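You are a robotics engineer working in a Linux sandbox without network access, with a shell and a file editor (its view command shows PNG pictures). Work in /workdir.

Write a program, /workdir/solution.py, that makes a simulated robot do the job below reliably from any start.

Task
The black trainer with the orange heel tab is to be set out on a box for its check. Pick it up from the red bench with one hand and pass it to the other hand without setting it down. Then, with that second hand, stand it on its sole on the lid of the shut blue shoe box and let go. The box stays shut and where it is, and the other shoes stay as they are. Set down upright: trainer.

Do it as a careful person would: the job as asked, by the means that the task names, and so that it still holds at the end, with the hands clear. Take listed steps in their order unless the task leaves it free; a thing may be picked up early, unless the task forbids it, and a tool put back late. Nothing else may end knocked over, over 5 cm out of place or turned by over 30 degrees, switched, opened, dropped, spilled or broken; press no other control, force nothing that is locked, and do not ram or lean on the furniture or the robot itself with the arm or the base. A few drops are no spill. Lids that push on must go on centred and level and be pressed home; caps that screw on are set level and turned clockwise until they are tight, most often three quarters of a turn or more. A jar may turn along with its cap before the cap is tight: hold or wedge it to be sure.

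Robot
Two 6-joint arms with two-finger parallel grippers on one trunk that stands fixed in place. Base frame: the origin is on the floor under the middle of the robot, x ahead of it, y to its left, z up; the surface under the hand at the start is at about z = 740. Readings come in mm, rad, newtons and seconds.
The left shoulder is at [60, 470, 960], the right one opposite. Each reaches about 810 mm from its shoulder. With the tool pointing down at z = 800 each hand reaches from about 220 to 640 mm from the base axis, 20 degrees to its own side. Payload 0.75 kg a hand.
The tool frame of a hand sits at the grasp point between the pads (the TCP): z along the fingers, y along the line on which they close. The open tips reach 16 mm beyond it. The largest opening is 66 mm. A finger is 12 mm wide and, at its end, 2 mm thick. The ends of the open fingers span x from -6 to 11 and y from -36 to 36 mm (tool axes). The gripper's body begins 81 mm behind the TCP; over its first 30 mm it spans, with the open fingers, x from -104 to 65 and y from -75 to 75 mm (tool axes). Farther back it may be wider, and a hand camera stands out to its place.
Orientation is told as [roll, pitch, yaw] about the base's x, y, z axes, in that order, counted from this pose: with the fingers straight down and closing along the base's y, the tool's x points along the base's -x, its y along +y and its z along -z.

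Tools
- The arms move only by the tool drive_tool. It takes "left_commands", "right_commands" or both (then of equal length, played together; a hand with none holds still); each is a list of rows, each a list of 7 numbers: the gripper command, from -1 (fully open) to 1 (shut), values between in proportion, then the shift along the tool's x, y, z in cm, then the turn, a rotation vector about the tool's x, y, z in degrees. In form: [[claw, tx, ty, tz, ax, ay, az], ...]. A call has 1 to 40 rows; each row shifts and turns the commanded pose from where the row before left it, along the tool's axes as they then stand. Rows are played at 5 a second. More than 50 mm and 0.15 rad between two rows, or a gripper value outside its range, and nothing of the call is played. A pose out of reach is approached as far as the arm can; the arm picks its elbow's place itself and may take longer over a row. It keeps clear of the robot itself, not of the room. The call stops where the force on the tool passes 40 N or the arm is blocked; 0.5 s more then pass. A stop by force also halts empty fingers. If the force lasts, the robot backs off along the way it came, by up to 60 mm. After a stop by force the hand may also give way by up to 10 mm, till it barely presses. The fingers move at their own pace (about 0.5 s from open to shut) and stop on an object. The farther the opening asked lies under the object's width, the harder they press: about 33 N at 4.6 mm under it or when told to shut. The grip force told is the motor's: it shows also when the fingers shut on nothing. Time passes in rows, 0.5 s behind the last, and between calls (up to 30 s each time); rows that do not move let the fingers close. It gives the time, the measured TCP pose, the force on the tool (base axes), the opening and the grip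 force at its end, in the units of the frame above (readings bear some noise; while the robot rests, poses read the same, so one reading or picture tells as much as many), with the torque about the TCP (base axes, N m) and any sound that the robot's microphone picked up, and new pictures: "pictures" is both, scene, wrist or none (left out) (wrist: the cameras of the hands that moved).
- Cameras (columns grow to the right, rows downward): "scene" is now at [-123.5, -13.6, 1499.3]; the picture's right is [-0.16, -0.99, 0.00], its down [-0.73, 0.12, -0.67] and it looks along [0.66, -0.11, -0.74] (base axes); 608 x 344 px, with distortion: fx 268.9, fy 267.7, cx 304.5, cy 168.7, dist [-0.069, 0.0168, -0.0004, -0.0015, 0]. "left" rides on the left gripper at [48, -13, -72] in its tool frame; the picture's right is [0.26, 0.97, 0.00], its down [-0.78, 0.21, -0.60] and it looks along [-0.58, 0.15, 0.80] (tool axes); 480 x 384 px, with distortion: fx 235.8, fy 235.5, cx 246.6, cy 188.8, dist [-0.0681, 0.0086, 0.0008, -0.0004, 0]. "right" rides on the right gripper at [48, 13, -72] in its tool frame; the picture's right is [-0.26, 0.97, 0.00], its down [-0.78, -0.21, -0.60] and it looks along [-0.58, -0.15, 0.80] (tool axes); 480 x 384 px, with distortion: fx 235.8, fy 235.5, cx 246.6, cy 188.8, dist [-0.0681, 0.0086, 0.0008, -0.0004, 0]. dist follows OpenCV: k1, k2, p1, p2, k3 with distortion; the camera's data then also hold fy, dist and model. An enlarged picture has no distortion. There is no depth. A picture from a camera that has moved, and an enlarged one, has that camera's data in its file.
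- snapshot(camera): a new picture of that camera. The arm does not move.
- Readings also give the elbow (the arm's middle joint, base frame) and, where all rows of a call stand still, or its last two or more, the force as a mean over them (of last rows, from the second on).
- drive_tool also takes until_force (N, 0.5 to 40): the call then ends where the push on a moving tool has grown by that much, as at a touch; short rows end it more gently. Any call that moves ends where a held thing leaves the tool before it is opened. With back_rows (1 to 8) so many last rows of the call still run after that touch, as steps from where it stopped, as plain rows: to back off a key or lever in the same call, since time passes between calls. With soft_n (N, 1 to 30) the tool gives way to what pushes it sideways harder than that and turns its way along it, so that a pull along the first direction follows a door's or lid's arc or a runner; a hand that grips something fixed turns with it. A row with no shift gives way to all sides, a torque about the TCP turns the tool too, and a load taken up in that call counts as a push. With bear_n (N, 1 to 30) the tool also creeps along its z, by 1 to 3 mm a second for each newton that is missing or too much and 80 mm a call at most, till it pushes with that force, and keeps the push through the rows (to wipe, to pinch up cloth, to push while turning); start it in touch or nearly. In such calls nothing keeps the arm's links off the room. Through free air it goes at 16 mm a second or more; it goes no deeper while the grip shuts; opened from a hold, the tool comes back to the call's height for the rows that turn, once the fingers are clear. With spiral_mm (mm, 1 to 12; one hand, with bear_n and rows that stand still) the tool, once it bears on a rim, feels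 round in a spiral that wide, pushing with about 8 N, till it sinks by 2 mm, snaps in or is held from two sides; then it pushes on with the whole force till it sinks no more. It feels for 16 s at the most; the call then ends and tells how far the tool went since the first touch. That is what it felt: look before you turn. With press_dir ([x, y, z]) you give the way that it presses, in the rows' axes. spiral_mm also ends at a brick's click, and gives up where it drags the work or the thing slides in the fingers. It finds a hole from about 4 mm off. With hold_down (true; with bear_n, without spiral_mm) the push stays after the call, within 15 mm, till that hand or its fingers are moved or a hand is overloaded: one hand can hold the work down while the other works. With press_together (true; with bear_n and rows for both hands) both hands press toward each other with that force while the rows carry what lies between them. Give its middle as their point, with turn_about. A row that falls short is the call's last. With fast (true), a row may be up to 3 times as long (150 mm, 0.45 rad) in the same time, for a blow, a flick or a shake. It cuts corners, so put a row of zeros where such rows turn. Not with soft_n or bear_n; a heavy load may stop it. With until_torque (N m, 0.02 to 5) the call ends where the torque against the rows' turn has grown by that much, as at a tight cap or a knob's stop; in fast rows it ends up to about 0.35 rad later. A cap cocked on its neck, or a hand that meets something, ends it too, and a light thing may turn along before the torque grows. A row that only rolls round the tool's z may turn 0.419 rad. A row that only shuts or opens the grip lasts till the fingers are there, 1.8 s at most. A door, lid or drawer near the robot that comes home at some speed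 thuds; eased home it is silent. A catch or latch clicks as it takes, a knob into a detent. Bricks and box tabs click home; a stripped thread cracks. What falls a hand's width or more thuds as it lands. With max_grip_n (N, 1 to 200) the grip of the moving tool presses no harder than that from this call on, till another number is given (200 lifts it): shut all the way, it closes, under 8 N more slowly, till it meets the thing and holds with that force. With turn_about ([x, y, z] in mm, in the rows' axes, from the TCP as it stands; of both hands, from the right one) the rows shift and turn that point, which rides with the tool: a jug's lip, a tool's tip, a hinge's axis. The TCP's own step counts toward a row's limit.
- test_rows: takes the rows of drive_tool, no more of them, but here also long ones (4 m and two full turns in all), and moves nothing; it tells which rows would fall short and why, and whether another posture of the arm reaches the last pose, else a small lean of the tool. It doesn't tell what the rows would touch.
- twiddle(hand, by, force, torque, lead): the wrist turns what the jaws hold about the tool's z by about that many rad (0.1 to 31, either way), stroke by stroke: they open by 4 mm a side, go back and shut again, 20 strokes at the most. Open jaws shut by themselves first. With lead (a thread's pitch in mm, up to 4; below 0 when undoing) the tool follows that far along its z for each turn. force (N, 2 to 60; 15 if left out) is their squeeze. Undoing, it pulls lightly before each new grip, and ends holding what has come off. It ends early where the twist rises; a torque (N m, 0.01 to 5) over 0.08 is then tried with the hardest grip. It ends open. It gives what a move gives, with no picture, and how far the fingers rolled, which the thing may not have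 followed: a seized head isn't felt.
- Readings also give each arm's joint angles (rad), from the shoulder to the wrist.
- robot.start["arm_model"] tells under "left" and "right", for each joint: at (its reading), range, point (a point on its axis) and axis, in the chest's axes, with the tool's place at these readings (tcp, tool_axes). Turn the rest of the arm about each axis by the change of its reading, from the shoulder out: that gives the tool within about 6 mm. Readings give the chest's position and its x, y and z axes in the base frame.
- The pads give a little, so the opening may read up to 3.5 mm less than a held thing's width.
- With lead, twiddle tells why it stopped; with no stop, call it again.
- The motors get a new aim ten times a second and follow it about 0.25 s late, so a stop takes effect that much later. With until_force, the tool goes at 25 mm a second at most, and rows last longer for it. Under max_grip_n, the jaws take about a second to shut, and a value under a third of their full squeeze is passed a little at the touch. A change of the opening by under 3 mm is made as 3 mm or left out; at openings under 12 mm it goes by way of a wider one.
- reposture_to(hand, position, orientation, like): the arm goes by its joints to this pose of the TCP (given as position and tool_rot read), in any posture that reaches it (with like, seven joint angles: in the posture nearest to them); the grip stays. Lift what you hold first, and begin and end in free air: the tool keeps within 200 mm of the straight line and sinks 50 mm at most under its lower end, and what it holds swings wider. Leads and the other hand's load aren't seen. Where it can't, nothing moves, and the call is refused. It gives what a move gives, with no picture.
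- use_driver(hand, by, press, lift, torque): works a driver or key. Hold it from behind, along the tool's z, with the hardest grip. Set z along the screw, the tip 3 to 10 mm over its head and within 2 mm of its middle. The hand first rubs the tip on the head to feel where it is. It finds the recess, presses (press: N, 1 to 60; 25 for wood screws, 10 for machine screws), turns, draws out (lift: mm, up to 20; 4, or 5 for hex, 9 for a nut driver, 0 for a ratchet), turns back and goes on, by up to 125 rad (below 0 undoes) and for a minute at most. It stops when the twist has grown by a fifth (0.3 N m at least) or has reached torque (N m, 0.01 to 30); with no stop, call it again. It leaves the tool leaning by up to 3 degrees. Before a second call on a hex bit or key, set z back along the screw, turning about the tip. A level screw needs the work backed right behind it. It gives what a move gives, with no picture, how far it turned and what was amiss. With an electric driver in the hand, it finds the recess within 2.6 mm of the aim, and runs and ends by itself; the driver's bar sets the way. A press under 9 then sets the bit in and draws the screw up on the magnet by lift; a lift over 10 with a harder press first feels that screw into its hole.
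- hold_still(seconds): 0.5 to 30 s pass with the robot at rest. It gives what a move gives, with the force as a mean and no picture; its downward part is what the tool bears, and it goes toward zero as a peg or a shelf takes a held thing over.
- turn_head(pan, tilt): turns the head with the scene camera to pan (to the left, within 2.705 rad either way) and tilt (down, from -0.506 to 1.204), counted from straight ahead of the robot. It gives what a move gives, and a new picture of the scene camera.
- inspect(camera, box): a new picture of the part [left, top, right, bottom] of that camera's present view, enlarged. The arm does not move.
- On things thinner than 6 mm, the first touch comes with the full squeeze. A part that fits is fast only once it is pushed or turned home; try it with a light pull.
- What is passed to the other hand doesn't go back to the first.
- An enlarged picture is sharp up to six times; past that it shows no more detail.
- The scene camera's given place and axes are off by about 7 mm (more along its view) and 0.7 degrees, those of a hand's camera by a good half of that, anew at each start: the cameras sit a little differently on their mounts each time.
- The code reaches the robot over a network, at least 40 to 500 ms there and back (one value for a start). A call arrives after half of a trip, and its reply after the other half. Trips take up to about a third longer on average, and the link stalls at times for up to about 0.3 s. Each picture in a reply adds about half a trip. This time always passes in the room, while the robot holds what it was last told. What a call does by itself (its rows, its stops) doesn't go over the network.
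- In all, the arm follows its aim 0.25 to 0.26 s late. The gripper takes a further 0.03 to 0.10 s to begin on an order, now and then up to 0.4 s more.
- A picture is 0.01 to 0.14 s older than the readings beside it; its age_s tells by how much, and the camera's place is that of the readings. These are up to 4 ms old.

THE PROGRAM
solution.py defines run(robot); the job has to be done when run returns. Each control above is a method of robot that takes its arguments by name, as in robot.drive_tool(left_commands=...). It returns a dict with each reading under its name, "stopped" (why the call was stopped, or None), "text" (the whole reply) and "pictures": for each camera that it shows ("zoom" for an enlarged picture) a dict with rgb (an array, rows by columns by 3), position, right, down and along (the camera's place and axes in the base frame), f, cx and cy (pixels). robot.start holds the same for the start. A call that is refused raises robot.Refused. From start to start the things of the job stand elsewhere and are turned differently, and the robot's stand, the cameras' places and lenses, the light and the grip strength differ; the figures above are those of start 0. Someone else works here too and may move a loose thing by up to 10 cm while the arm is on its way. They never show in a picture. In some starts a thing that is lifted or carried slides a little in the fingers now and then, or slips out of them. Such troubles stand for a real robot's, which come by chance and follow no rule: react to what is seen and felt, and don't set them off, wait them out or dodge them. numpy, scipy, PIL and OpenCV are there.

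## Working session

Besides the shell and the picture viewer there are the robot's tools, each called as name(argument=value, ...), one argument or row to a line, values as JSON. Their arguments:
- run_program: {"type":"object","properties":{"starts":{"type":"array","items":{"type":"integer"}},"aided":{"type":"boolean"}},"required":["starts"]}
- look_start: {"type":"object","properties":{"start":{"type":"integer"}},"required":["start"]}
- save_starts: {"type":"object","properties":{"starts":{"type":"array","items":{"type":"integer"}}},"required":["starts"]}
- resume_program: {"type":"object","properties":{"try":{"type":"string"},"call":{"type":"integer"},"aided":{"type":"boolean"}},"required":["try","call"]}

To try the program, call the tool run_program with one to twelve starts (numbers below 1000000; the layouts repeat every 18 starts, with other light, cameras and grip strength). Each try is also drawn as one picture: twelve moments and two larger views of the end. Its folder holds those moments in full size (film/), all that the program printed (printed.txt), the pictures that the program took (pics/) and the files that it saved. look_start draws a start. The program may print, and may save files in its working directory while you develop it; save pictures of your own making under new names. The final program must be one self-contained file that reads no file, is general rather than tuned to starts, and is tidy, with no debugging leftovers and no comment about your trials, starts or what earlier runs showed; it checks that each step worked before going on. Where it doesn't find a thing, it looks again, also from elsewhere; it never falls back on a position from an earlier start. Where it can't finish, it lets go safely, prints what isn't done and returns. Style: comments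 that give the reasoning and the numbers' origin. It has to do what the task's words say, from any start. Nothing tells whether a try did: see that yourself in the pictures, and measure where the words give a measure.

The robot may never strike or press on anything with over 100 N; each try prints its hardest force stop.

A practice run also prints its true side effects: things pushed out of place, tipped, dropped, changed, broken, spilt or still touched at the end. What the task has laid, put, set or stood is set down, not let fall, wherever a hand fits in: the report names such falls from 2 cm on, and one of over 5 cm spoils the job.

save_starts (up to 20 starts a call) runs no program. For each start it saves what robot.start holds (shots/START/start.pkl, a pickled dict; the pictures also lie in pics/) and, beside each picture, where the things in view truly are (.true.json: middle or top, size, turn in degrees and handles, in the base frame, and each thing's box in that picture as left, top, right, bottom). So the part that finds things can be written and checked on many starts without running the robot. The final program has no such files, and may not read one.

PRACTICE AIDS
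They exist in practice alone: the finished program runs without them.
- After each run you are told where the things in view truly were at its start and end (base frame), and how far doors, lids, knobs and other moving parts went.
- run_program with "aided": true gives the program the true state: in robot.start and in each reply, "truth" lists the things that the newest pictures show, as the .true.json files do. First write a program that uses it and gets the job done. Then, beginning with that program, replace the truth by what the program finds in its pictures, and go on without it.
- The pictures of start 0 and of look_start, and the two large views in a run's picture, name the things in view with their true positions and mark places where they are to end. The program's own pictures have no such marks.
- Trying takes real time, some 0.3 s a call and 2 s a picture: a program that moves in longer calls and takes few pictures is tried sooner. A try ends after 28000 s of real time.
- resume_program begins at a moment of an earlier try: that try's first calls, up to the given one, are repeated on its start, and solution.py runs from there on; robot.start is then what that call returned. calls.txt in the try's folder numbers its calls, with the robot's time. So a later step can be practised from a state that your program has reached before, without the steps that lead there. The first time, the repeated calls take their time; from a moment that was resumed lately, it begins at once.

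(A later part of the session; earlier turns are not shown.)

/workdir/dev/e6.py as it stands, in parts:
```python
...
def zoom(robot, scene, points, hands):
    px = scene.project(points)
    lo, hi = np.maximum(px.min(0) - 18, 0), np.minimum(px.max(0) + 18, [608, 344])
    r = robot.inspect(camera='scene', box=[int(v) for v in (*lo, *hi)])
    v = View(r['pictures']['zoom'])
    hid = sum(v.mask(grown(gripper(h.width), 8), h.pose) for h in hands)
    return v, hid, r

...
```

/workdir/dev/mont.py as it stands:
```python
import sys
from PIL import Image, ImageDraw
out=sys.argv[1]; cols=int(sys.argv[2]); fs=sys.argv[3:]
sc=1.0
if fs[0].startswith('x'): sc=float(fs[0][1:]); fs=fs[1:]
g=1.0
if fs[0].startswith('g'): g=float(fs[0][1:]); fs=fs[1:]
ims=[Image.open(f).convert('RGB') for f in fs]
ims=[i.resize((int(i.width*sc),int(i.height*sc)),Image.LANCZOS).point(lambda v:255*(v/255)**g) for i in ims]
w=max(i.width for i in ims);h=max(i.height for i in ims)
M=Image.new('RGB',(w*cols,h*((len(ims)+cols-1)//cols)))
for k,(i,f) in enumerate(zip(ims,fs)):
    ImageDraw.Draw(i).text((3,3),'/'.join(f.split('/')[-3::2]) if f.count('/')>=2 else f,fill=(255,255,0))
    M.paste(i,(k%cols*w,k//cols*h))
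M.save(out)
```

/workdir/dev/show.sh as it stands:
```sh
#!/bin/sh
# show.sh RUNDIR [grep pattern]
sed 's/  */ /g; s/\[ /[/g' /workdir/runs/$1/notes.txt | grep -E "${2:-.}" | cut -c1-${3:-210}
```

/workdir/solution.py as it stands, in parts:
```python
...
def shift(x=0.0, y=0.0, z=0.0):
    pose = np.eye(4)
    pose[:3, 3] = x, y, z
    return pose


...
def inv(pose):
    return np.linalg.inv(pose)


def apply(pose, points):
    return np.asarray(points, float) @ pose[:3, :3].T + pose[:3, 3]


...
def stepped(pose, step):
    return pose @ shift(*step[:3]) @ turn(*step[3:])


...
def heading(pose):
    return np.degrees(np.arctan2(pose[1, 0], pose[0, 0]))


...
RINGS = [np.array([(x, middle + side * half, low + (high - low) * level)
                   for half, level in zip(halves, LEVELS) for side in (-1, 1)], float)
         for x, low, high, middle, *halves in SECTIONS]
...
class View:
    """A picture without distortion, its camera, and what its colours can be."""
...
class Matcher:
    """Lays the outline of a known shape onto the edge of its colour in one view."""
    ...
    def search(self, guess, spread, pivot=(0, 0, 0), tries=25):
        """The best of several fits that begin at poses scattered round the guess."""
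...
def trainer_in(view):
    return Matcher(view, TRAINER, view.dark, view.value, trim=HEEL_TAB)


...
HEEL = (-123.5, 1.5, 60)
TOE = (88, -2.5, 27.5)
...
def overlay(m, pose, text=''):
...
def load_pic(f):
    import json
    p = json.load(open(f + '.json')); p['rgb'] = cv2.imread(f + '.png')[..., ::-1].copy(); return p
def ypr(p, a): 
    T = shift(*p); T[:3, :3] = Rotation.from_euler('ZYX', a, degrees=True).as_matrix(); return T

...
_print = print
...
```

run_program(
  starts=[0,3,13,10,6,7,14,15],
  aided=true,
)

```text
start 0: the program ran to its end; ended at 178 s after 84 calls; force stops 0; side effects: shoe orange l is still touched; picture: runs/014_start0/film.png
truly, at the start (base frame, mm): orange-tabbed trainer middle [424.0, 211.0, 792.0], turned 105.0 degrees; box lid middle [512.0, -150.0, 842.0], turned 0.0 degrees; shoe box middle [512.0, -150.0, 798.0], turned 0.0 degrees; gym shoe middle [472.0, 448.0, 790.0], turned 0.0 degrees
truly, at the end (base frame, mm): orange-tabbed trainer middle [509.0, -154.0, 1003.0], turned -178.0 degrees; box lid middle [512.0, -150.0, 842.0], turned 0.0 degrees; shoe box middle [512.0, -150.0, 798.0], turned 0.0 degrees; gym shoe middle [472.0, 448.0, 790.0], turned 0.0 degrees
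the trainer is not where the left hand expects it
the head does not see the trainer in the hand
the head does not see the trainer in the hand
the head does not see the trainer in the hand
the head does not see the trainer in the hand
the head does not see the trainer in the hand
the head does not see the trainer in the hand
the head does not see the trainer in the hand
NOT DONE

start 3: the program ran to its end; ended at 111 s after 64 calls; force stops 0; side effects: none; picture: runs/014_start3/film.png
truly, at the start (base frame, mm): orange-tabbed trainer middle [371.0, 83.0, 792.0], turned 143.0 degrees; box lid middle [511.0, -200.0, 842.0], turned 0.0 degrees; shoe box middle [511.0, -200.0, 798.0], turned 0.0 degrees; gym shoe middle [471.0, 398.0, 790.0], turned 0.0 degrees
truly, at the end (base frame, mm): orange-tabbed trainer middle [464.0, -200.0, 911.0], turned -178.0 degrees; box lid middle [512.0, -200.0, 842.0], turned 0.0 degrees; gym shoe middle [471.0, 398.0, 790.0], turned 0.0 degrees
done

start 13: the program ran to its end; ended at 179 s after 98 calls; force stops 1, the hardest at 40 N; side effects: none; picture: runs/014_start13/film.png
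truly, at the start (base frame, mm): orange-tabbed trainer middle [468.0, 113.0, 792.0], turned 97.0 degrees; box lid middle [420.0, -200.0, 842.0], turned 0.0 degrees; shoe box middle [420.0, -200.0, 798.0], turned 0.0 degrees; gym shoe middle [380.0, 398.0, 790.0], turned 0.0 degrees
truly, at the end (base frame, mm): orange-tabbed trainer middle [438.0, -203.0, 911.0], turned 3.0 degrees; box lid middle [421.0, -200.0, 842.0], turned 0.0 degrees; gym shoe middle [380.0, 398.0, 790.0], turned 0.0 degrees
the trainer is not where the left hand expects it
stopped in row 13 (right hand): the force on the tool passed its limit at 40 N (the readings are from after the stop); the commanded pose is now the measured one
done

start 10: the program ran to its end; ended at 174 s after 97 calls; force stops 1, the hardest at 49 N; side effects: none; picture: runs/014_start10/film.png
truly, at the start (base frame, mm): orange-tabbed trainer middle [392.0, 139.0, 792.0], turned 169.0 degrees; box lid middle [460.0, -289.0, 842.0], turned 0.0 degrees; shoe box middle [460.0, -289.0, 798.0], turned 0.0 degrees; gym shoe middle [420.0, 309.0, 790.0], turned 0.0 degrees
truly, at the end (base frame, mm): orange-tabbed trainer middle [475.0, -293.0, 911.0], turned -5.0 degrees; box lid middle [462.0, -289.0, 842.0], turned 0.0 degrees; gym shoe middle [420.0, 309.0, 790.0], turned 0.0 degrees; scrubbing brush middle [387.0, -829.0, 782.0], turned -10.0 degrees; shoe box middle [462.0, -289.0, 798.0], turned 0.0 degrees
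stopped in row 12 (right hand): the force on the tool passed its limit at 49 N (the readings are from after the stop); the commanded pose is now the measured one
done

start 6: the program ran to its end; ended at 121 s after 67 calls; force stops 0; side effects: none; picture: runs/014_start6/film.png
truly, at the start (base frame, mm): orange-tabbed trainer middle [395.0, 296.0, 792.0], turned -39.0 degrees; box lid middle [510.0, -61.0, 842.0], turned 0.0 degrees; shoe box middle [510.0, -61.0, 798.0], turned 0.0 degrees; gym shoe middle [470.0, 537.0, 790.0], turned 0.0 degrees
truly, at the end (base frame, mm): orange-tabbed trainer middle [530.0, -56.0, 911.0], turned -180.0 degrees; box lid middle [511.0, -60.0, 842.0], turned 0.0 degrees; gym shoe middle [470.0, 537.0, 790.0], turned 0.0 degrees; scrubbing brush middle [437.0, -830.0, 782.0], turned -10.0 degrees
done

start 7: the program ran to its end; ended at 182 s after 106 calls; force stops 0; side effects: none; picture: runs/014_start7/film.png
truly, at the start (base frame, mm): orange-tabbed trainer middle [345.0, 154.0, 792.0], turned 110.0 degrees; box lid middle [403.0, -150.0, 842.0], turned 0.0 degrees; shoe box middle [403.0, -150.0, 798.0], turned 0.0 degrees; gym shoe middle [363.0, 448.0, 790.0], turned 0.0 degrees
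truly, at the end (base frame, mm): orange-tabbed trainer middle [419.0, -151.0, 911.0], turned 2.0 degrees; box lid middle [404.0, -149.0, 842.0], turned 0.0 degrees; gym shoe middle [363.0, 448.0, 790.0], turned 0.0 degrees
done

start 14: the program ran to its end; ended at 100 s after 64 calls; force stops 0; side effects: none; picture: runs/014_start14/film.png
truly, at the start (base frame, mm): orange-tabbed trainer middle [421.0, 278.0, 792.0], turned 165.0 degrees; box lid middle [460.0, -42.0, 842.0], turned 0.0 degrees; shoe box middle [460.0, -42.0, 798.0], turned 0.0 degrees; gym shoe middle [420.0, 556.0, 790.0], turned 0.0 degrees
truly, at the end (base frame, mm): orange-tabbed trainer middle [468.0, -44.0, 911.0], turned -179.0 degrees; box lid middle [460.0, -42.0, 842.0], turned 0.0 degrees; gym shoe middle [420.0, 556.0, 790.0], turned 0.0 degrees
done

start 15: the program ran to its end; ended at 93 s after 60 calls; force stops 0; side effects: none; picture: runs/014_start15/film.png
truly, at the start (base frame, mm): orange-tabbed trainer middle [371.0, 234.0, 792.0], turned -166.0 degrees; box lid middle [460.0, -92.0, 842.0], turned 0.0 degrees; shoe box middle [460.0, -92.0, 798.0], turned 0.0 degrees
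truly, at the end (base frame, mm): orange-tabbed trainer middle [469.0, -94.0, 911.0], turned -179.0 degrees; box lid middle [460.0, -92.0, 842.0], turned 0.0 degrees; gym shoe middle [420.0, 506.0, 790.0], turned 0.0 degrees
done
```

```bash
cd /workdir && for r in 014_start0 014_start13 014_start10 014_start7; do echo == $r; dev/show.sh $r | grep -v follow | sed -n '/toe/,$p' | cut -c1-170 | head -34; done
```

```text
== 014_start0
[104] toe 42.2
[113] m025 shoe 184 0.56 [386.3 176.8 958.9] ypr [-139.3 -32.7 -9.7] moved [1.7 2.1 -4.6 -7.5 -4.4 7.2] 
[113] slide [-4.7 -3. 1.5 4.3 8.6 -6. ] 39.0
[120] m026 shoe 153 0.62 [493.3 -145.6 945.2] ypr [178.5 -15.3 -3.4] moved [-0.1 3.4 -0.8 -3.9 -2.2 -1.9] 
[120] slide [-2.9 0.2 -0.8 2.9 -1.1 -3.8] 37.8
[120] m027 shoe 34 -0.44 [477.3 -139.7 923.5] ypr [176.6 -20.9 -4.5] moved [6.6 -6.4 -17.1 -1.7 -5.5 -2.2] ([498.0, -153.0, 972.0], 179.0, 22, [869.0, 1075.0])
[120] PRINT the head does not see the trainer in the hand
[120] m028 shoe 152 0.60 [493.6 -145.7 945.9] ypr [178.6 -15.2 -3.8] moved [-0. 0.3 0.6 -0.4 0.1 0. ] 
[120] slide [-0.4 0.5 -0. -0.1 0. -0.4] 37.8
[128] m029 shoe 150 0.56 [496.9 -143.6 955.4] ypr [179.4 -12.4 -0.7] moved [-1. -1. -0.6 -0.2 -0. -0.5] 
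[128] slide [1.3 -0.3 -0.9 0.2 -0.5 -0.2] 37.8
[128] m030 shoe 56 0.33 [483.7 -139.2 926.3] ypr [175.4 -19.5 -1. ] moved [2.3 -9.1 -20.6 -1.3 -7. -4. ] ([499.0, -149.0, 982.0], 180.0, 19, [887.0, 1077.0])
[128] PRINT the head does not see the trainer in the hand
[128] m031 shoe 154 0.64 [497. -145.1 954.2] ypr [178.5 -12.8 -0.3] moved [-0.7 0. -0.6 0.3 -0.4 -0.9] 
[128] slide [0.4 -0.4 -0.8 0.6 -0.8 0.3] 37.8
[135] m032 shoe 151 0.64 [496.4 -144.2 954.6] ypr [-179.6 -12.3 -0.1] moved [0.7 -0.2 0.4 -0.3 0.1 0.4] 
[135] slide [-0.1 0.3 0.8 -0.1 0.4 -0.3] 37.8
[135] m033 shoe 62 0.05 [481.5 -139.1 929.2] ypr [177.2 -19.6 -2.8] moved [4.7 -8. -17.1 -3.6 -7.1 -3.3] ([498.0, -149.0, 982.0], -179.0, 18, [889.0, 1076.0])
[135] PRINT the head does not see the trainer in the hand
[135] m034 shoe 155 0.66 [496.2 -144.7 954.4] ypr [-179.5 -12.4 -0. ] moved [0.1 0.6 -0.1 0.1 -0.1 0.1] 
[135] slide [-0.6 -0.2 0. 0.1 0.1 0.1] 37.8
[142] m035 shoe 154 0.64 [496.8 -147.4 956.5] ypr [179.6 -12.4 0.2] moved [-0.6 -0.8 0.7 -0.2 0.2 -0.2] 
[142] slide [0.8 0.9 -0.5 -0.1 -0.2 -0.2] 37.8
[142] m036 shoe 71 0.52 [474. -149. 928.8] ypr [-177.8 -23.7 -1. ] moved [9.3 5.5 -15.2 -0.4 -11.4 2.4] ([499.0, -151.0, 984.0], -179.0, 18, [891.0, 1078.0])
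[142] over lid [31.1 3.4 33.5 -0.3 -11.7 2. ]
[142] m037 box 78 0.85 [495.7 -145.3 734.4] ypr [-179.7 -0.6 0.4] moved [-1.1 -0.3 -8.5 0.4 -0.6 0.2] 
[149] m038 shoe 187 0.68 [513.6 -146.2 971.5] ypr [177. -4.6 -0.8] moved [-1.1 0.2 -1.2 -1.8 -3.4 -0.8] 
[149] slide [0.1 0. -1.2 3.6 0.1 -1.6] 36.8
[149] m039 shoe 95 0.24 [506.8 -149. 950. ] ypr [175. -13.5 3. ] moved [-0.6 -1.3 -8.8 3.5 -8.9 -1.8] ([512.0, -155.0, 1001.0], 179.0, 10, [924.0, 1078.0])
[149] PRINT the head does not see the trainer in the hand
[149] m040 shoe 190 0.75 [513.5 -146. 971.8] ypr [177. -4.7 -0.8] moved [0.1 -0.2 0.4 0. -0. -0. ] 
[149] slide [0.1 0.5 0.1 0. -0. 0. ] 36.8
[156] m041 shoe 169 0.63 [501. -146.2 960.4] ypr [179.6 -11.3 -0.7] moved [-0.1 0.1 0.1 -0.3 0.7 -0.5] 
[156] slide [0.1 -0.1 -0.2 -0.6 -0.7 -0.4] 36.8
== 014_start13
[83] toe 40.0
[91] m023 shoe 220 0.91 [394. 219.8 968. ] ypr [-127.3 -32.8 -0.7] moved [-0.5 -0.5 -1.6 0.8 0.3 0.4] 
[91] slide [0.4 -1.7 -0.6 -0.3 0.3 0.9] 40.0
[97] m024 shoe 157 0.60 [430.2 -198.4 951.1] ypr [-179.7 -12.4 -0.1] moved [0.1 -0.1 0.3 -0.8 0.2 -0.2] 
[97] slide [0.1 0.3 0.1 -0.2 -0.1 -0.8] 39.7
[97] m025 shoe 118 0.76 [425.1 -203.5 946.3] ypr [-179.9 -17.2 2.3] moved [1.4 3.8 1.5 2.4 -4.9 -0. ] ([441.0, -204.0, 997.0], -179.0, 15, [909.0, 1085.0])
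[97] over lid [17.8 3.4 57.2 2.3 -5.2 -0. ]
[97] m026 box 79 1.00 [424.6 -199.9 730.9] ypr [-179.7 -0.6 -0.1] moved [3.1 -0.2 -9.1 -0.1 -0.6 0. ] 
[101] m027 shoe 194 0.75 [431.9 -198.8 949.2] ypr [179.9 -8. -2.6] moved [-0.2 0.8 0.1 0.2 -0.4 0.2] 
[101] slide [-0.8 0.3 -0.1 0.4 0.2 0.2] 39.7
[101] m028 shoe 136 0.83 [424.4 -202.8 945. ] ypr [179.9 -11.5 -0.3] moved [5.1 2.8 0.1 2.3 -3.4 -0.2] ([439.0, -205.0, 996.0], -180.0, 10, [921.0, 1072.0])
[101] over lid [15.1 2.9 56.4 -0.4 0.5 -0.4]
[101] m029 box 71 1.00 [424.3 -199.9 731.3] ypr [-179.7 -0.6 -0. ] moved [0.4 -0. -8.7 -0. -0.6 0. ] 
[104] m030 shoe 188 0.70 [432.1 -197.2 914.5] ypr [-179.4 -8.3 -0.1] moved [1.7 0.7 -0.8 2.5 0.8 0.1] 
[104] slide [-0.6 -1.4 1.6 -0.8 -0.1 2.5] 39.7
[104] m031 shoe 141 0.88 [424.9 -199.6 910.3] ypr [-179.8 -13. -0.4] moved [4. 1.9 1.9 -0.4 -4.7 -0.4] ([442.0, -203.0, 961.0], -179.0, 11, [883.0, 1039.0])
[104] over lid [7. -0.3 22.7 -0.4 -1. -0.1]
[107] m032 shoe 172 0.63 [433.2 -194.9 888.7] ypr [-178.3 -7.6 -1.5] moved [0.3 0.4 0.9 -1.3 -0.4 0.8] 
[107] slide [-0.6 1.1 0.5 0.4 0.9 -1.2] 39.7
[107] m033 shoe 140 0.87 [421.5 -195.9 888.7] ypr [-179.4 -12.7 -0.5] moved [8.7 -1.5 6.2 0.7 -5.1 -1.2] ([442.0, -201.0, 936.0], -179.0, 10, [860.0, 1011.0])
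[107] over lid [5.8 -3.9 0.9 -0.5 -0.7 0.3]
[107] tip 59.58124905657303 18.120093082518004
[114] REPLY ["right joints allow a turn about the tool's z of: [1.92, -4.189]", 'stops so far: 1, the hardest at 40 N', 'stopped in row 13 (right hand): the force on the 
[114] PRINT stopped in row 13 (right hand): the force on the tool passed its limit at 40 N (the readings are from after the stop); the commanded pose is now the measured 
[123] m034 shoe 50 0.02 [452.9 -267.7 863.5] ypr [27.9 0.1 -0. ] moved [14.6 -9.3 3.5 -0. 0.1 7.9] ([440.0, -278.0, 911.0], -143.0, 1, [859.0, 964.0])
[123] m035 shoe 161 0.85 [439.7 -275.9 854.8] ypr [-143.3 0.1 -0. ] moved [0.6 12.5 -5.2 -0. 0. 16.7] ([440.0, -278.0, 911.0], -143.0, 1, [859.0, 964.0])
[123] m036 box 149 0.72 [427.6 -199.6 727.2] ypr [0.2 0.3 0.1] moved [-0.3 -1. -7.3 0.3 0.3 0.1] 
[130] m037 shoe 78 0.85 [442.8 -277.5 849.6] ypr [-145.4 0.3 1.5] moved [-1.1 6. -4.5 1.5 0.2 -2.1] 
[132] m038 shoe 59 0.97 [441.9 -275.8 849.1] ypr [-145.4 0.9 1.6] moved [0.5 -2. 0.8 0.1 0.6 0. ] 
[132] miss (0, 0, -90) [0.2 -0.3 3.5 -0.9 -0.5 -0.1]
[134] m039 shoe 70 0.90 [440.9 -274.6 850.1] ypr [-145.4 1.3 1.8] moved [0.5 -1.8 1.9 0.2 0.4 -0. ] 
[134] miss (0, 0, -50) [0.1 -0.9 3.9 -0.5 -0.4 -0.1]
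[136] m040 shoe 82 1.00 [440.7 -274.4 851.7] ypr [-145.2 1.5 1.8] moved [0.2 -0.4 1.9 -0.1 0.2 0.1] 
[136] miss (0, 0, -24) [-0.2 0.2 2.3 -0.3 -0.1 -0.2]
== 014_start10
[74] toe 41.4
[82] m022 shoe 205 0.75 [400.8 156.7 965.6] ypr [-129.6 -34.6 1.1] moved [0.7 -1.6 -6.2 -0.2 -1.9 0.9] 
[82] slide [1.3 -5.7 -0.4 1.9 0.9 -0.1] 39.8
[90] m023 shoe 217 0.87 [469.2 -285.6 950.7] ypr [-179.8 -13.3 0.5] moved [0.5 0.5 -1. 1.5 -0.6 -0.2] 
[90] slide [-0.3 -0.9 0.3 0.6 -0.4 1.4] 39.8
[90] m024 shoe 116 0.87 [470.4 -268.8 950. ] ypr [-178.7 -11.8 -8.4] moved [-0.6 -11. -2.6 -8.6 1.5 1.2] ([481.0, -283.0, 1003.0], -179.0, 16, [914.0, 1093.0])
[90] over lid [16.1 -15.6 62.8 -8.2 0.2 1. ]
[90] m025 box 94 1.00 [468.6 -283.7 732.9] ypr [-179.8 -0.2 -0. ] moved [1.7 -0.7 -5.7 -0. -0.2 -0.1] 
[93] m026 shoe 204 0.81 [469.9 -300.8 946.4] ypr [179.1 -13.6 8.7] moved [-0.2 0.2 -0.1 -0.1 0.2 0.1] 
[93] slide [-0.3 -0.1 -0.2 -0.2 0.1 -0.1] 39.8
[93] m027 shoe 122 0.92 [468.1 -281.6 949.2] ypr [179.5 -13.9 -0.4] moved [2.6 -13.6 5.4 -9.1 -0.2 0.4] ([482.0, -291.0, 999.0], 180.0, 14, [914.0, 1083.0])
[93] over lid [16.4 -2.2 61.8 -0.6 -1.8 -0.7]
[93] m028 box 99 1.00 [468.7 -283.8 732.9] ypr [-179.8 -0.2 0. ] moved [-0.1 0.1 -5.8 0. -0.2 0. ] 
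[97] m029 shoe 175 0.70 [471.4 -303.3 906.6] ypr [-179.6 -12.4 7.7] moved [0.7 1.3 0.6 -1. -0.1 0.8] 
[97] slide [-1.5 0.7 0.9 0.2 0.9 -0.9] 39.8
[97] m030 shoe 120 0.86 [465.2 -282.1 910.2] ypr [-179.4 -12.9 -0.8] moved [6.5 -16.3 5.8 -8.4 -0.4 0.2] ([483.0, -293.0, 958.0], -180.0, 13, [876.0, 1039.0])
[97] over lid [11.3 -1.7 23.1 -0.7 -0.9 0.4]
[101] m031 shoe 159 0.62 [477.7 -304.7 882.5] ypr [-179.8 -11.3 8.2] moved [-0. 0.2 0.1 -0.1 -0.2 0. ] 
[101] slide [-0.3 0.2 -0. 0.2 0. -0.1] 39.8
[101] m032 shoe 139 0.91 [466.8 -278.7 891.4] ypr [179.4 -12.8 -1.1] moved [11.6 -21.2 12.8 -9.4 -1.6 -0.7] ([488.0, -293.0, 933.0], -180.0, 11, [855.0, 1012.0])
[101] over lid [5.9 -5.1 5. -1.2 -0.8 -0.9]
[101] tip 62.68902496278474 18.661221693902192
[108] REPLY ["right joints allow a turn about the tool's z of: [1.92, -4.014]", 'stops so far: 1, the hardest at 49 N', 'stopped in row 12 (right hand): the force on the 
[108] PRINT stopped in row 12 (right hand): the force on the tool passed its limit at 49 N (the readings are from after the stop); the commanded pose is now the measured 
[118] m033 shoe 51 -0.05 [474.2 -340.8 863. ] ypr [26.4 -0. -0. ] moved [4.1 -6.6 3. -0. -0. 6.4] ([461.0, -355.0, 911.0], -148.0, 1, [859.0, 964.0])
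[118] m034 shoe 163 0.84 [462.3 -345.9 859.6] ypr [-148.3 0.2 0.1] moved [8.8 7.4 -0.4 0.1 0.2 11.7] ([461.0, -355.0, 911.0], -148.0, 1, [859.0, 964.0])
[118] m035 box 146 0.71 [470.6 -283.7 731.4] ypr [0.2 0.1 -0.1] moved [-0.5 -1. -4.3 0.1 -0.1 0.1] 
[125] m036 shoe 107 0.89 [469.6 -366.6 853.3] ypr [-142.7 2.3 0.4] moved [7.3 9.2 -1.7 0.2 2.2 5.6] 
[128] m037 shoe 66 0.97 [469.8 -365.2 853.6] ypr [-142.9 2.7 0.7] moved [-0.6 -0.9 1. 0.3 0.3 -0.2] 
[128] miss (0, 0, -90) [2.6 2.7 2.4 -0.9 -0.7 -0. ]
[130] m038 shoe 72 1.00 [470.5 -365.4 853.3] ypr [-142.9 3. 1. ] moved [-0.1 0.3 0.4 0.3 0.3 -0. ] 
[130] miss (0, 0, -50) [0.2 1.3 1.9 -0.3 -0.8 0.1]
[133] m039 shoe 81 1.00 [471. -365.6 852.8] ypr [-142.8 3.4 1.2] moved [0.2 0.2 0.5 0.2 0.4 0.1] 
[133] miss (0, 0, -24) [-1.3 0.6 3. -0.6 -0.5 0.4]
== 014_start7
[78] toe 42.0
[85] m024 shoe 184 0.68 [388.7 181.2 965. ] ypr [-130.9 -33.8 -8. ] moved [1.4 -2.9 -4. 4.1 -2.8 0.3] 
[85] slide [3.2 -3.4 0.5 2.8 -0.4 4. ] 40.5
[92] m025 shoe 135 0.64 [417.7 -149.2 954.9] ypr [-178.8 -14.5 -2.8] moved [-0.9 2.4 0.1 -1.8 -1.8 1.5] 
[92] slide [-2.8 1.2 -0.7 1.9 1.5 -1.7] 40.0
[92] m026 shoe 100 0.54 [425. -125.6 978.3] ypr [-176.7 -8.8 -5. ] moved [0.6 -19.9 14.7 -1.8 5.6 2.5] ([432.0, -131.0, 1024.0], -176.0, 11, [946.0, 1102.0])
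[92] over lid [14.7 -23.4 89. -4.3 3.1 3.6]
[92] m027 box 65 1.00 [414.6 -148.6 739.5] ypr [179.9 -0.1 0.4] moved [3.4 -0.5 -2. 0.4 -0.1 0.2] 
[98] m028 shoe 178 0.74 [408. -176.3 926.4] ypr [175.3 -17.4 4. ] moved [0.1 -1.1 -0.1 1. 0.4 -1.6] 
[98] slide [1.6 -0.3 -0. -0.5 -1.6 0.9] 40.0
[98] m029 shoe 146 0.78 [416.3 -151. 949.4] ypr [179.1 -14.3 2.8] moved [2.5 -18.7 20.4 -0.2 3.3 3.5] ([427.0, -152.0, 994.0], 180.0, 14, [908.0, 1080.0])
[98] over lid [13.8 2.4 59.8 2.6 -2.3 -0.7]
[98] m030 box 69 1.00 [414.3 -148.7 739.8] ypr [-180. -0.1 0.3] moved [0.2 0.2 -1.7 0.3 -0.1 0.1] 
[102] m031 shoe 184 0.75 [409.7 -177. 889. ] ypr [176.8 -15.2 1.1] moved [0.6 1.1 -0. 0. 0.5 0.9] 
[102] slide [-1.3 -0.1 0.7 -0.5 1. 0.1] 40.0
[102] m032 shoe 145 0.80 [415.7 -147.4 911.5] ypr [-179.6 -13.9 -0.2] moved [2.3 -24. 21.3 -0.4 1.4 3.5] ([427.0, -152.0, 954.0], -179.0, 12, [874.0, 1035.0])
[102] over lid [6.3 -1.4 22.6 -0.1 -1.9 0.3]
[105] m033 shoe 174 0.69 [413.1 -178.4 866.6] ypr [176. -12.7 1.3] moved [-0. 0.1 0.2 0.2 0.1 -0.6] 
[105] slide [0.1 0.2 -0. -0.1 -0.6 0.2] 40.0
[105] m034 shoe 167 0.91 [419.5 -146.5 885.9] ypr [-179.7 -10.9 -1.2] moved [0.9 -24.6 17.6 -1.6 1.8 4.2] ([427.0, -151.0, 931.0], -179.0, 10, [855.0, 1007.0])
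[105] over lid [-2.8 -2.3 -1.7 -1.1 1.1 0.2]
[105] tip 52.78544773282886 16.49748931313654
[112] lowered [-3.5 -10.4 -4.7 1.4 -0.5 -1.1] [-9.7, -4.4, 18.2]
[112] m035 shoe 142 0.92 [423.2 -147.2 868.4] ypr [-179.6 -1.1 -0.2] moved [-9.4 -1. 8.5 -0.2 -1.1 0.3] ([424.0, -152.0, 912.0], -179.0, 1, [859.0, 966.0])
[112] over lid [-8.9 -1.6 6.9 -0.2 -1.1 0.3]
[116] m036 shoe 167 0.91 [366.1 -144. 864.2] ypr [-179.8 -3.3 -1.2] moved [46.5 -3.9 7.8 -1.2 -3.4 0.2] ([359.0, -147.0, 918.0], -179.0, 4, [857.0, 979.0])
[116] over lid [48.2 -4.8 2.7 -1.2 -3.4 0.2]
[125] m037 shoe 52 0.07 [445.9 -208.3 863.4] ypr [32.3 -0.2 -0.2] moved [15.3 -9.2 3.4 -0.2 -0.2 2.3] ([418.0, -219.0, 911.0], -139.0, 1, [859.0, 964.0])
[125] m038 shoe 164 0.88 [426.8 -216. 862.3] ypr [-140. 0.2 0.3] moved [5.1 6.3 2.3 0.3 0.2 10. ] ([418.0, -219.0, 911.0], -139.0, 1, [859.0, 964.0])
[125] m039 box 184 0.76 [417.7 -148.5 736.9] ypr [-0.2 -0. -0.7] moved [-2.2 -1.3 -0. -0.5 -0. -0.1] 
[132] m040 shoe 84 0.97 [414.3 -204.4 855.2] ypr [-138.7 1.6 -2. ] moved [3.6 -17.3 -4.1 -2.4 1.4 1.4] 
[134] m041 shoe 55 0.87 [417.6 -209.5 852.8] ypr [-138.2 1.6 -2.4] moved [0.9 5.5 -2.3 -0.4 -0. 0.5] 
[134] miss (0, 0, -90) [-6.1 -1.9 3.1 -0.2 0.5 1. ]
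[136] m042 shoe 59 0.97 [419.3 -213.4 854.2] ypr [-137.8 1.9 -2.1] moved [1.6 2.8 2.2 0.3 0.3 0.4] 
```

```bash
cd /workdir && python dev/mont.py /tmp/m.png 2 runs/014_start0/m027.jpg runs/014_start0/m033.jpg runs/014_start0/m036.jpg runs/014_start0/m037.jpg runs/014_start7/m026.jpg runs/014_start7/m036.jpg; head -12 dev/e2.py dev/e4.py dev/e5.py | cut -c1-160; cat runs/014_start7/calls.txt | sed -n '55,85p' | cut -c1-120
```

```text
==> dev/e2.py <==
def run(robot):
    b=Bot(robot)
    b.keep('start',robot.start)
    sc=robot.start['pictures']['scene']
    S,_=shoe_truth(robot.start)
    things=[t for t in robot.start['truth']]
    def zoom(P,half,tag):
        u,v=project(sc,P)[0]
        r=robot.inspect(camera='scene',box=[int(u-half),int(v-half*0.566),int(u+half),int(v+half*0.566)])
        r.update({k:v for k,v in b.r.items() if k not in r})
        b.keep(tag,r)
    A=Arm(robot.start,'left')

==> dev/e4.py <==
def run(robot):
    b=Bot(robot); h='left'
    b.keep('start',robot.start)
    A=Arm(robot.start,h)
    b.move(right=pose(DOWN,[300,-450,1090]),pictures='scene')
    def grasp(p,yaw,lean=0,side=0): return pose(rot('x',side)@rot('y',lean)@rot('z',yaw)@DOWN,p)@pose(p=[0,0,-16])
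    for name,G,w in [('heel',grasp([-125,2,58],90,8),45),('side',grasp([-70,34,50],180,0,8),36),('side2',grasp([-50,-30,45],180,-30,-8),36),('collar',grasp([-10
        S,_=shoe_truth(b.r)
        print('=====',name)
        b.claw[h]=claw_for(w)
        T=S@G@pose(p=[0,0,-130])
        if not A.ok(T):

==> dev/e5.py <==
def grasp(p,yaw,lean=0,side=0): return pose(rot('x',side)@rot('y',lean)@rot('z',yaw)@DOWN,p)@pose(p=[0,0,-16])
def run(robot):
    b=Bot(robot)
    try: go(robot,b)
    finally: b.save()
def go(robot,b):
    b.keep('start',robot.start)
    A={h:Arm(robot.start,h) for h in('left','right')}
    def rep(h,T):
        q=A[h].ik(T); print(h,q)
        b.r=robot.reposture_to(hand=h,position=T[:3,3].tolist(),orientation=Rot.from_matrix(T[:3,:3]@DOWN).as_euler('xyz').tolist(),like=np.insert(q,2,0).tolist
        b.move(**{h:T},wait=1)
55 99.0 s inspect
56 99.3 s inspect
57 101.5 s drive_tool
58 101.6 s snapshot
59 102.9 s inspect
60 104.9 s drive_tool
61 105.1 s snapshot
62 106.8 s inspect
63 108.9 s drive_tool
64 112.1 s drive_tool
65 112.3 s inspect
66 115.7 s drive_tool
67 115.8 s inspect
68 119.0 s drive_tool
69 123.9 s drive_tool
70 125.0 s turn_head
71 125.3 s inspect
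72 126.0 s inspect
73 131.5 s drive_tool
74 131.6 s snapshot
75 134.0 s drive_tool
76 134.1 s snapshot
77 136.2 s drive_tool
78 136.3 s snapshot
79 137.9 s drive_tool
80 138.1 s snapshot
81 139.8 s drive_tool
82 140.0 s snapshot
83 141.8 s drive_tool
84 142.0 s snapshot
85 148.2 s drive_tool
```

View /tmp/m.png

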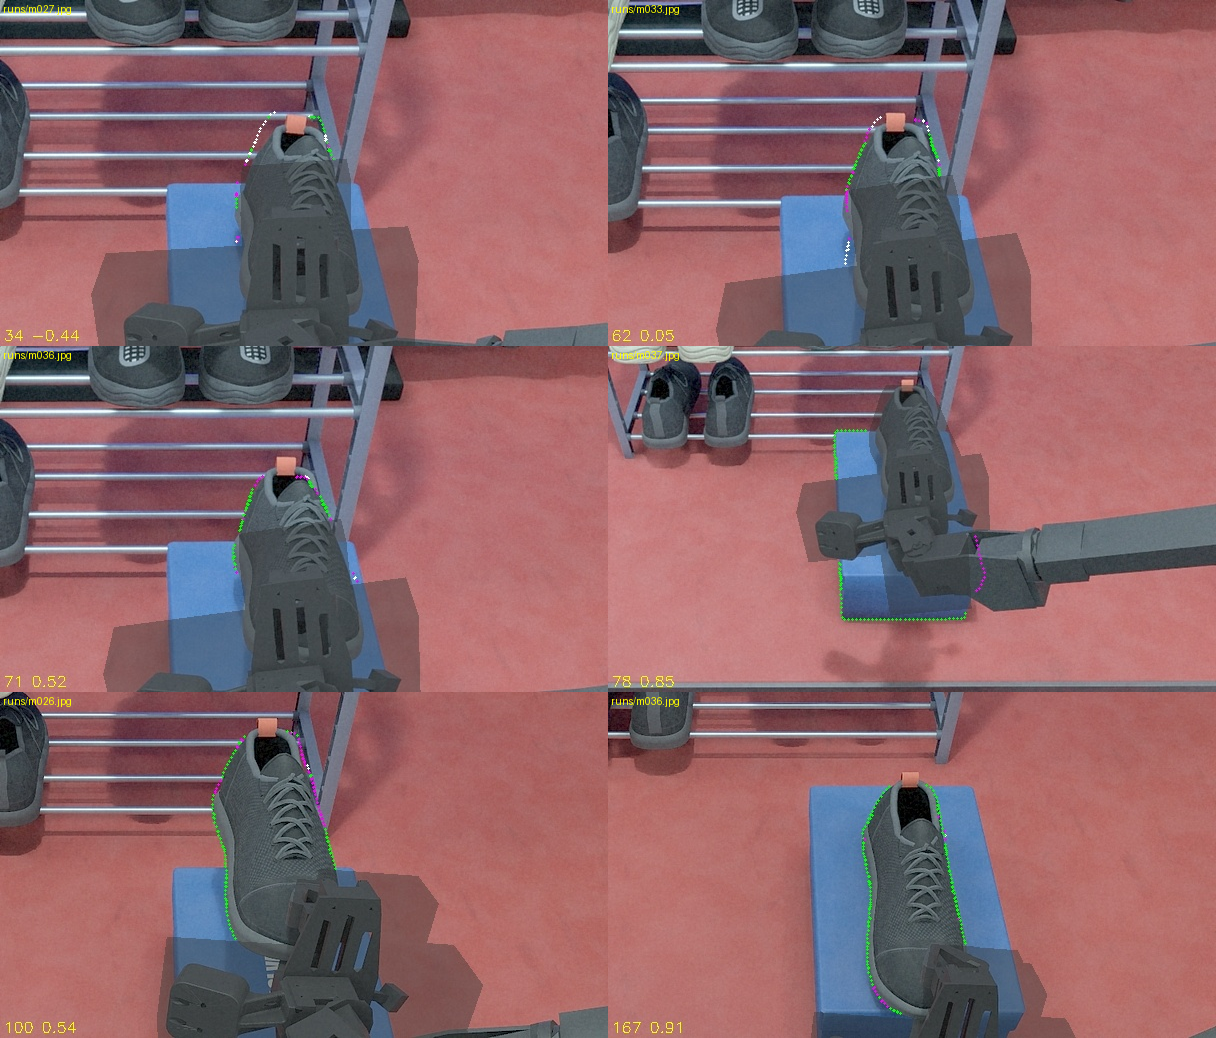

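```bash
cd /workdir/dev && cat > /tmp/t13.py <<'E'
exec(open('../solution.py').read())
Matcher.search=_search
import re,glob,os,sys
num=lambda s:[float(x) for x in re.findall(r'-?\d+\.?\d*',s)]
for run in sorted(glob.glob('../runs/014_*')):
    lines=[l for l in open(run+'/notes.txt') if ' shoe ' in l and '([' in l and '740.0, 844' not in l]
    zooms=sorted(glob.glob(run+'/pics/*zoom.png')); ims=[(255*(cv2.imread(z)/255)**.6) for z in zooms]
    for l in lines:
        m=re.search(r'(m\d+) shoe (\d+) (\S+) \[(.*?)\] ypr \[(.*?)\] moved \[(.*?)\] \((.*)\)',l)
        o=cv2.imread(f'{run}/{m[1]}.jpg').astype(float)
        k=np.argmin([np.abs(o-i).mean() if i.shape==o.shape else 1e9 for i in ims])
        t=num(m[7])
        if t[4]<3: continue
        pv=TOE if t[4]<27 else HEEL
        pose=ypr(num(m[4]),num(m[5])); at=shift(*pv); guess=pose@at@inv(stepped(np.eye(4),num(m[6])))@inv(at)
        v=View(load_pic(zooms[k][:-4])); M=trainer_in(v); r=M.search(guess,(15,15,15,6,6,6),pv)
        def err(p):
            return np.r_[apply(p,(0,0,52))-t[:3],(heading(p)-t[3]+180)%360-180,np.degrees(np.arccos(p[2,2]))-t[4], apply(p,np.vstack(RINGS))[:,2].min()-t[5]]
        _print(run[-7:],m[1],m[2],m[3],err(pose),'|',r.count,f'{r.score:.2f}',err(r.pose))
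        cv2.imwrite(f'/tmp/o_{run[12:]}_{m[1]}.jpg',overlay(M,r.pose)[...,::-1])
E
python /tmp/t13.py; cd ..; python dev/mont.py /tmp/m.png 3 runs/014_start7/m002.jpg runs/014_start7/m02[01235].jpg;  dev/show.sh 014_start7 | grep -v follow | sed -n '1,/toe/p' | cut -c1-170 | (head -2; tail -12)
```

```text
_start0 m020 191 0.73 [ -2.7  11.2  -6.9  -0.6   5.7 -10.5] | 189 0.68 [ -1.4  11.5  -8.1  -0.5   5.6 -11.7]
_start0 m027 34 -0.44 [-2.5  8.1 -0.1 -2.4 -0.6  6.6] | 182 0.64 [-20.3   6.2   1.   -0.6   1.9   3.1]
_start0 m030 56 0.33 [ 1.9  7.5 -6.7 -4.6  0.5 -4. ] | 176 0.55 [-19.2   5.9   0.7  -0.5   1.    2. ]
_start0 m033 62 0.05 [ 0.8  6.5 -3.9 -3.8  1.8 -4.1] | 184 0.60 [-19.9   6.3   2.1  -0.2   1.4   2.6]
_start0 m036 71 0.52 [ -4.1   1.9  -7.6   1.2   5.7 -14.4] | 185 0.65 [-19.7   6.4   0.8  -0.8   1.7   1.1]
_start0 m039 95 0.24 [ 7.1  7.7 -0.5 -4.   3.8 -5. ] | 172 0.64 [-18.6   5.5  -1.8   0.1   2.4  -3.1]
_start0 m042 84 0.30 [-8.   7.1 -1.8 -3.   4.  -4.3] | 183 0.63 [-19.9   6.    1.   -0.7   1.3   3.5]
_start0 m045 68 0.34 [-0.7  4.2 -7.1 -2.5  0.9 -4.4] | 180 0.62 [-21.1   6.    1.7  -0.9   0.7   4.4]
_start0 m048 74 0.38 [-1.6  5.4 -5.1 -1.8  1.8 -3.9] | 200 0.65 [-19.7   6.    0.4  -0.    0.9   3. ]
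_start0 m051 100 0.30 [ 8.1  8.1 -0.1 -4.7  3.1 -4.1] | 167 0.65 [-18.5   6.3  -1.1  -0.7   1.1  -1.1]
start10 m014 208 0.79 [ 6.6  6.1 -4.5 -0.2 -0.4  2.9] | 208 0.70 [ 6.6  6.1 -4.5 -0.2 -0.4  3. ]
start10 m024 116 0.87 [ 0.1  6.8 -2.6  0.3 -1.6  6. ] | 130 0.55 [ 2.5  8.  -0.3 -0.6 -0.   4.5]
start10 m027 122 0.92 [-1.4  8.9  0.7 -0.5 -0.1  4.5] | 155 0.62 [-1.6  9.5  1.7 -0.8  0.2  5. ]
start10 m030 120 0.86 [-6.2 10.3  2.9  0.6 -0.1  5.5] | 142 0.63 [-4.2 10.2  2.8  0.3  0.6  4.1]
start10 m032 139 0.91 [-9.7 13.2  9.1 -0.6  1.8  7.8] | 155 0.69 [-10.5  13.4   9.8  -0.6   1.9   8.4]
start10 m043 134 0.91 [ 4.1  7.3 -3.3  0.3 -0.2 -2.4] | 182 0.72 [ 3.5  7.5 -2.6  0.3 -0.1 -2. ]
start13 m018 257 0.88 [ 2.5 -2.8 -5.1  0.4 -0.9  1.8] | 268 0.83 [ 4.2 -2.2 -6.8  0.6 -0.8 -0.2]
start13 m025 118 0.76 [-0.5  2.6 -1.1 -0.9  2.3 -1.5] | 164 0.63 [-5.4  2.2 -1.5 -0.3  0.8  1.1]
start13 m028 136 0.83 [-4.2  1.9 -0.  -0.1  1.5 -1.3] | 166 0.68 [-2.   0.4 -3.6  0.1  0.7 -3.5]
start13 m031 141 0.88 [-5.4  3.1 -0.  -0.8  2.  -1.4] | 172 0.74 [-3.7  1.5 -3.7 -0.4  1.  -3.2]
start13 m033 140 0.87 [-9.1  4.8  3.4 -0.4  2.7  0.6] | 170 0.72 [-6.9  2.9 -0.8  0.   1.8 -1.9]
start13 m044 126 0.72 [ 1.4  1.9 -7.1 -0.3 -1.  -4.7] | 142 0.56 [-0.3  1.1 -5.  -0.6 -0.5 -2.6]
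start14 m014 215 0.82 [-7.5  7.7  4.3 -0.9 -0.8 11.6] | 225 0.78 [-6.9  7.9  3.4 -0.7 -0.7 10.6]
start14 m022 153 0.85 [ 5.9  8.9  1.1 -1.2  3.3 -1.3] | 224 0.75 [-9.   8.5  3.  -0.2  0.8  5.5]
start14 m025 175 0.86 [-7.2  9.2  4.7 -0.3  0.9  3.5] | 236 0.81 [-9.   9.1  3.3 -0.3 -0.1  4.5]
start14 m028 184 0.92 [-6.5  8.   2.8 -0.3  1.   4.3] | 234 0.83 [-10.2   8.6   4.   -0.6   0.5   6.7]
start14 m030 173 0.93 [-7.9  7.6  1.4  0.6  0.5  5.2] | 225 0.82 [-11.5   8.6   3.8   0.    0.6   7.2]
start15 m013 217 0.68 [-8.8  3.2 13.7 -0.5  0.2 19.1] | 230 0.68 [-3.7  3.5  8.6  0.4  0.2 14.2]
start15 m020 157 0.81 [-1.2  4.   8.3  0.4 -0.1 12.1] | 204 0.70 [-13.1   5.8  17.4   0.3   0.6  19.3]
start15 m023 150 0.78 [-6.5  4.8  9.6  0.3 -2.1 17.4] | 223 0.73 [-8.3  6.1 13.  -0.4 -0.7 17.6]
start15 m026 169 0.90 [-5.6  4.3  8.4  0.2 -1.8 16.8] | 225 0.77 [-10.    5.4  14.5   0.    0.   18.9]
start15 m028 171 0.89 [-7.4  4.7 10.7  0.2 -0.2 14.8] | 232 0.81 [-10.5   5.3  13.9   0.1   0.4  16.8]
_start3 m015 252 0.71 [-12.    7.1  15.7  -1.   -1.3  23.4] | 266 0.67 [-11.9   7.1  15.5  -0.9  -1.2  23.1]
_start3 m022 108 0.56 [-9.3  8.7 13.9  0.7 -3.5 23.8] | 133 0.43 [-0.1  6.1  6.1  2.3 -0.   9.6]
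_start3 m025 115 0.66 [ 1.9  8.   4.4  0.9 -3.  14.8] | 111 0.41 [ 1.   2.6  1.8  5.  -2.  10.2]
_start3 m028 113 0.67 [ 3.1  6.8  3.6  0.6 -1.8 10.4] | 112 0.39 [-11.5   2.9   4.2   5.2  -5.8  19.4]
_start3 m030 144 0.75 [-9.5 11.3 16.3  0.3  1.4 17.8] | 188 0.65 [-19.8  13.9  23.3   0.4   1.8  23.9]
_start3 m032 137 0.76 [ 31.6   1.4  -4.8  -0.5   6.7 -19.7] | 176 0.74 [-6.9  9.8 12.6 -0.5 -0.8 13.9]
_start6 m013 254 0.92 [-2.6  2.4 15.6 -1.4 -1.4 22.5] | 259 0.73 [-2.6  2.4 15.6 -1.5 -1.4 22.4]
_start6 m023 157 0.83 [-3.6  1.2  9.9 -0.2 -1.2 14.7] | 213 0.71 [-4.7  1.9 13.9 -0.5  0.5 15.1]
_start6 m026 183 0.84 [-1.8  2.4 15.1 -1.4  0.9 17.6] | 212 0.66 [ 1.1  1.   9.4 -0.8 -1.2 16.1]
_start6 m029 195 0.94 [-7.6  3.2 13.3 -0.8 -1.4 19.8] | 237 0.82 [-5.1  3.3 13.7 -0.9 -0.3 18. ]
_start6 m031 196 0.93 [-7.5  3.1 14.1 -1.2 -0.6 18. ] | 243 0.84 [-6.4  3.2 14.9 -1.2 -0.1 17.7]
_start7 m015 212 0.83 [11.1  0.3 -1.3 -1.1 -1.   7.4] | 236 0.80 [11.5  0.3 -1.8 -1.1 -0.9  6.8]
_start7 m026 100 0.54 [ 1.2  1.3  5.5 -0.7 -0.9 10.7] | 127 0.49 [ 4.6  2.3  3.7 -0.8 -0.5  7.2]
_start7 m029 146 0.78 [ 2.2  3.3  5.7 -0.9  0.6  8.7] | 177 0.66 [ 0.1  3.9  7.1 -0.8  1.1  9.1]
_start7 m032 145 0.80 [ 1.2  4.5  8.  -0.6  1.9  6.9] | 170 0.67 [ 3.1  3.5  5.4 -0.5  1.   5.8]
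_start7 m034 167 0.91 [ 2.3  3.5  6.  -0.7  1.   6.5] | 180 0.76 [ 2.8  3.3  5.4 -0.7  0.9  6. ]
_start7 m036 167 0.91 [10.1  1.9 -1.9 -0.8 -0.5 -0.4] | 169 0.78 [ 8.8  2.2 -1.  -0.7 -0.6  0.7]
_start7 m048 103 0.94 [ 4.9  3.1  5.1 -0.9 -2.6 11.8] | 162 0.56 [ 5.6  5.8  3.6 -0.9  0.   8. ]
_start7 m051 105 0.80 [3.1 5.1 8.7 0.  0.3 7.3] | 193 0.64 [ 3.4  6.2  6.1 -0.7  2.2  6.4]
[4] m001 fing 200 0.75 [1.7 3.1 -4.3] ypr [0.2 0.1 0. ] moved [1.6 3.3 -4.4 0. 0.1 0.2] 
[8] m002 fing 193 0.70 [3.6 1.7 -3.5] ypr [-0.2 0.3 0.1] moved [3.3 1.7 -3.7 0.1 0.3 -0.2] 
```

View /tmp/m.png

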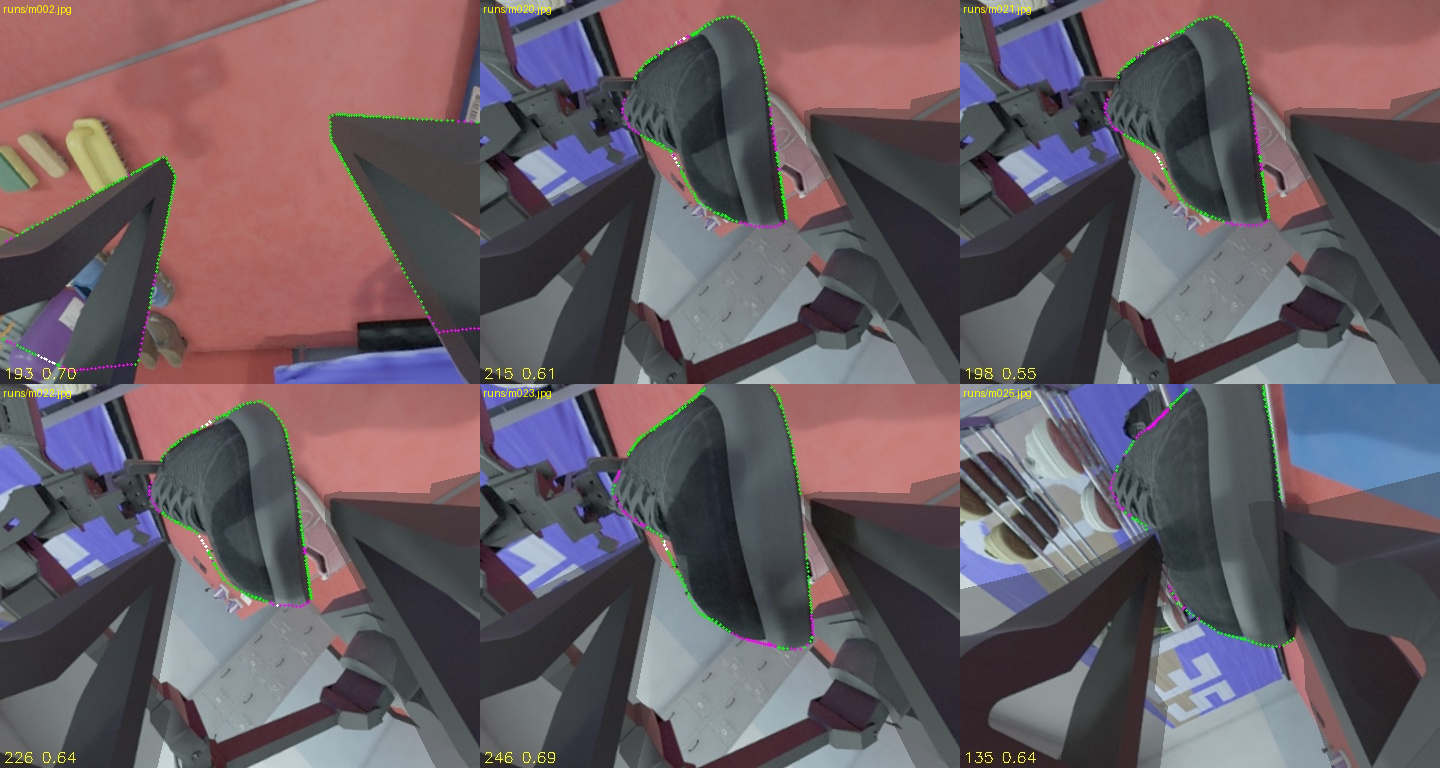

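```bash
cd /workdir; for s in 0 10 13 14 15 3 6 7; do echo -n "$s: "; dev/show.sh 014_start$s | grep -E "740.0, 844| box " | grep -E " (0\.[6-9].|1.00) \[" | head -2 | cut -c1-60 | tr '\n' ' '; echo; done; python dev/mont.py /tmp/m.png 2 /tmp/o_start3_m025.jpg /tmp/o_start3_m030.jpg /tmp/o_start0_m027.jpg /tmp/o_start15_m028.jpg
```

```text
0: [13] m003 shoe 167 0.94 [399.9 215.4 741.1] ypr [104.4 0.3 0 [13] m005 box 238 1.00 [494.7 -145.6 733.8] ypr [0. 1.2 -0.6 
10: [11] m003 shoe 169 0.91 [392.3 144.7 738.7] ypr [168.4 -0.4  [11] m005 box 205 0.99 [470.3 -284.4 730.2] ypr [0.3 0. 0. ] 
13: [10] m003 shoe 182 0.94 [466. 114.6 737.9] ypr [95.9 0. -0.4 [10] m005 box 209 1.00 [427.7 -200.1 725.8] ypr [0.2 0.3 0.2 
14: [10] m003 shoe 175 0.96 [413.4 286.8 743. ] ypr [164.6 0.1 - [10] m005 box 205 0.99 [457.3 -31.6 738.5] ypr [0.1 0.1 0.3] 
15: [10] m004 shoe 187 0.82 [362. 237.6 751.6] ypr [-166. 0.1 -0 [10] m005 box 210 1.00 [458.1 -85.7 746.9] ypr [0.4 0.3 0. ] 
3: [11] m003 shoe 184 0.99 [363.8 91.8 751.6] ypr [142.1 0.5 0. [11] m005 box 204 0.98 [513.9 -191.5 746.6] ypr [0.6 -0.7 -0 
6: [10] m004 shoe 150 0.82 [410.2 302.1 739.5] ypr [-39.8 0.7 - [10] m005 box 203 1.00 [512.6 -57.1 748.7] ypr [-0.5 -0. 0.  
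7: [10] m003 shoe 172 0.93 [355.2 154.2 741.5] ypr [109.3 -0.2  [10] m005 box 240 1.00 [417.9 -149. 735.8] ypr [-0.2 0.2 -0. 
```

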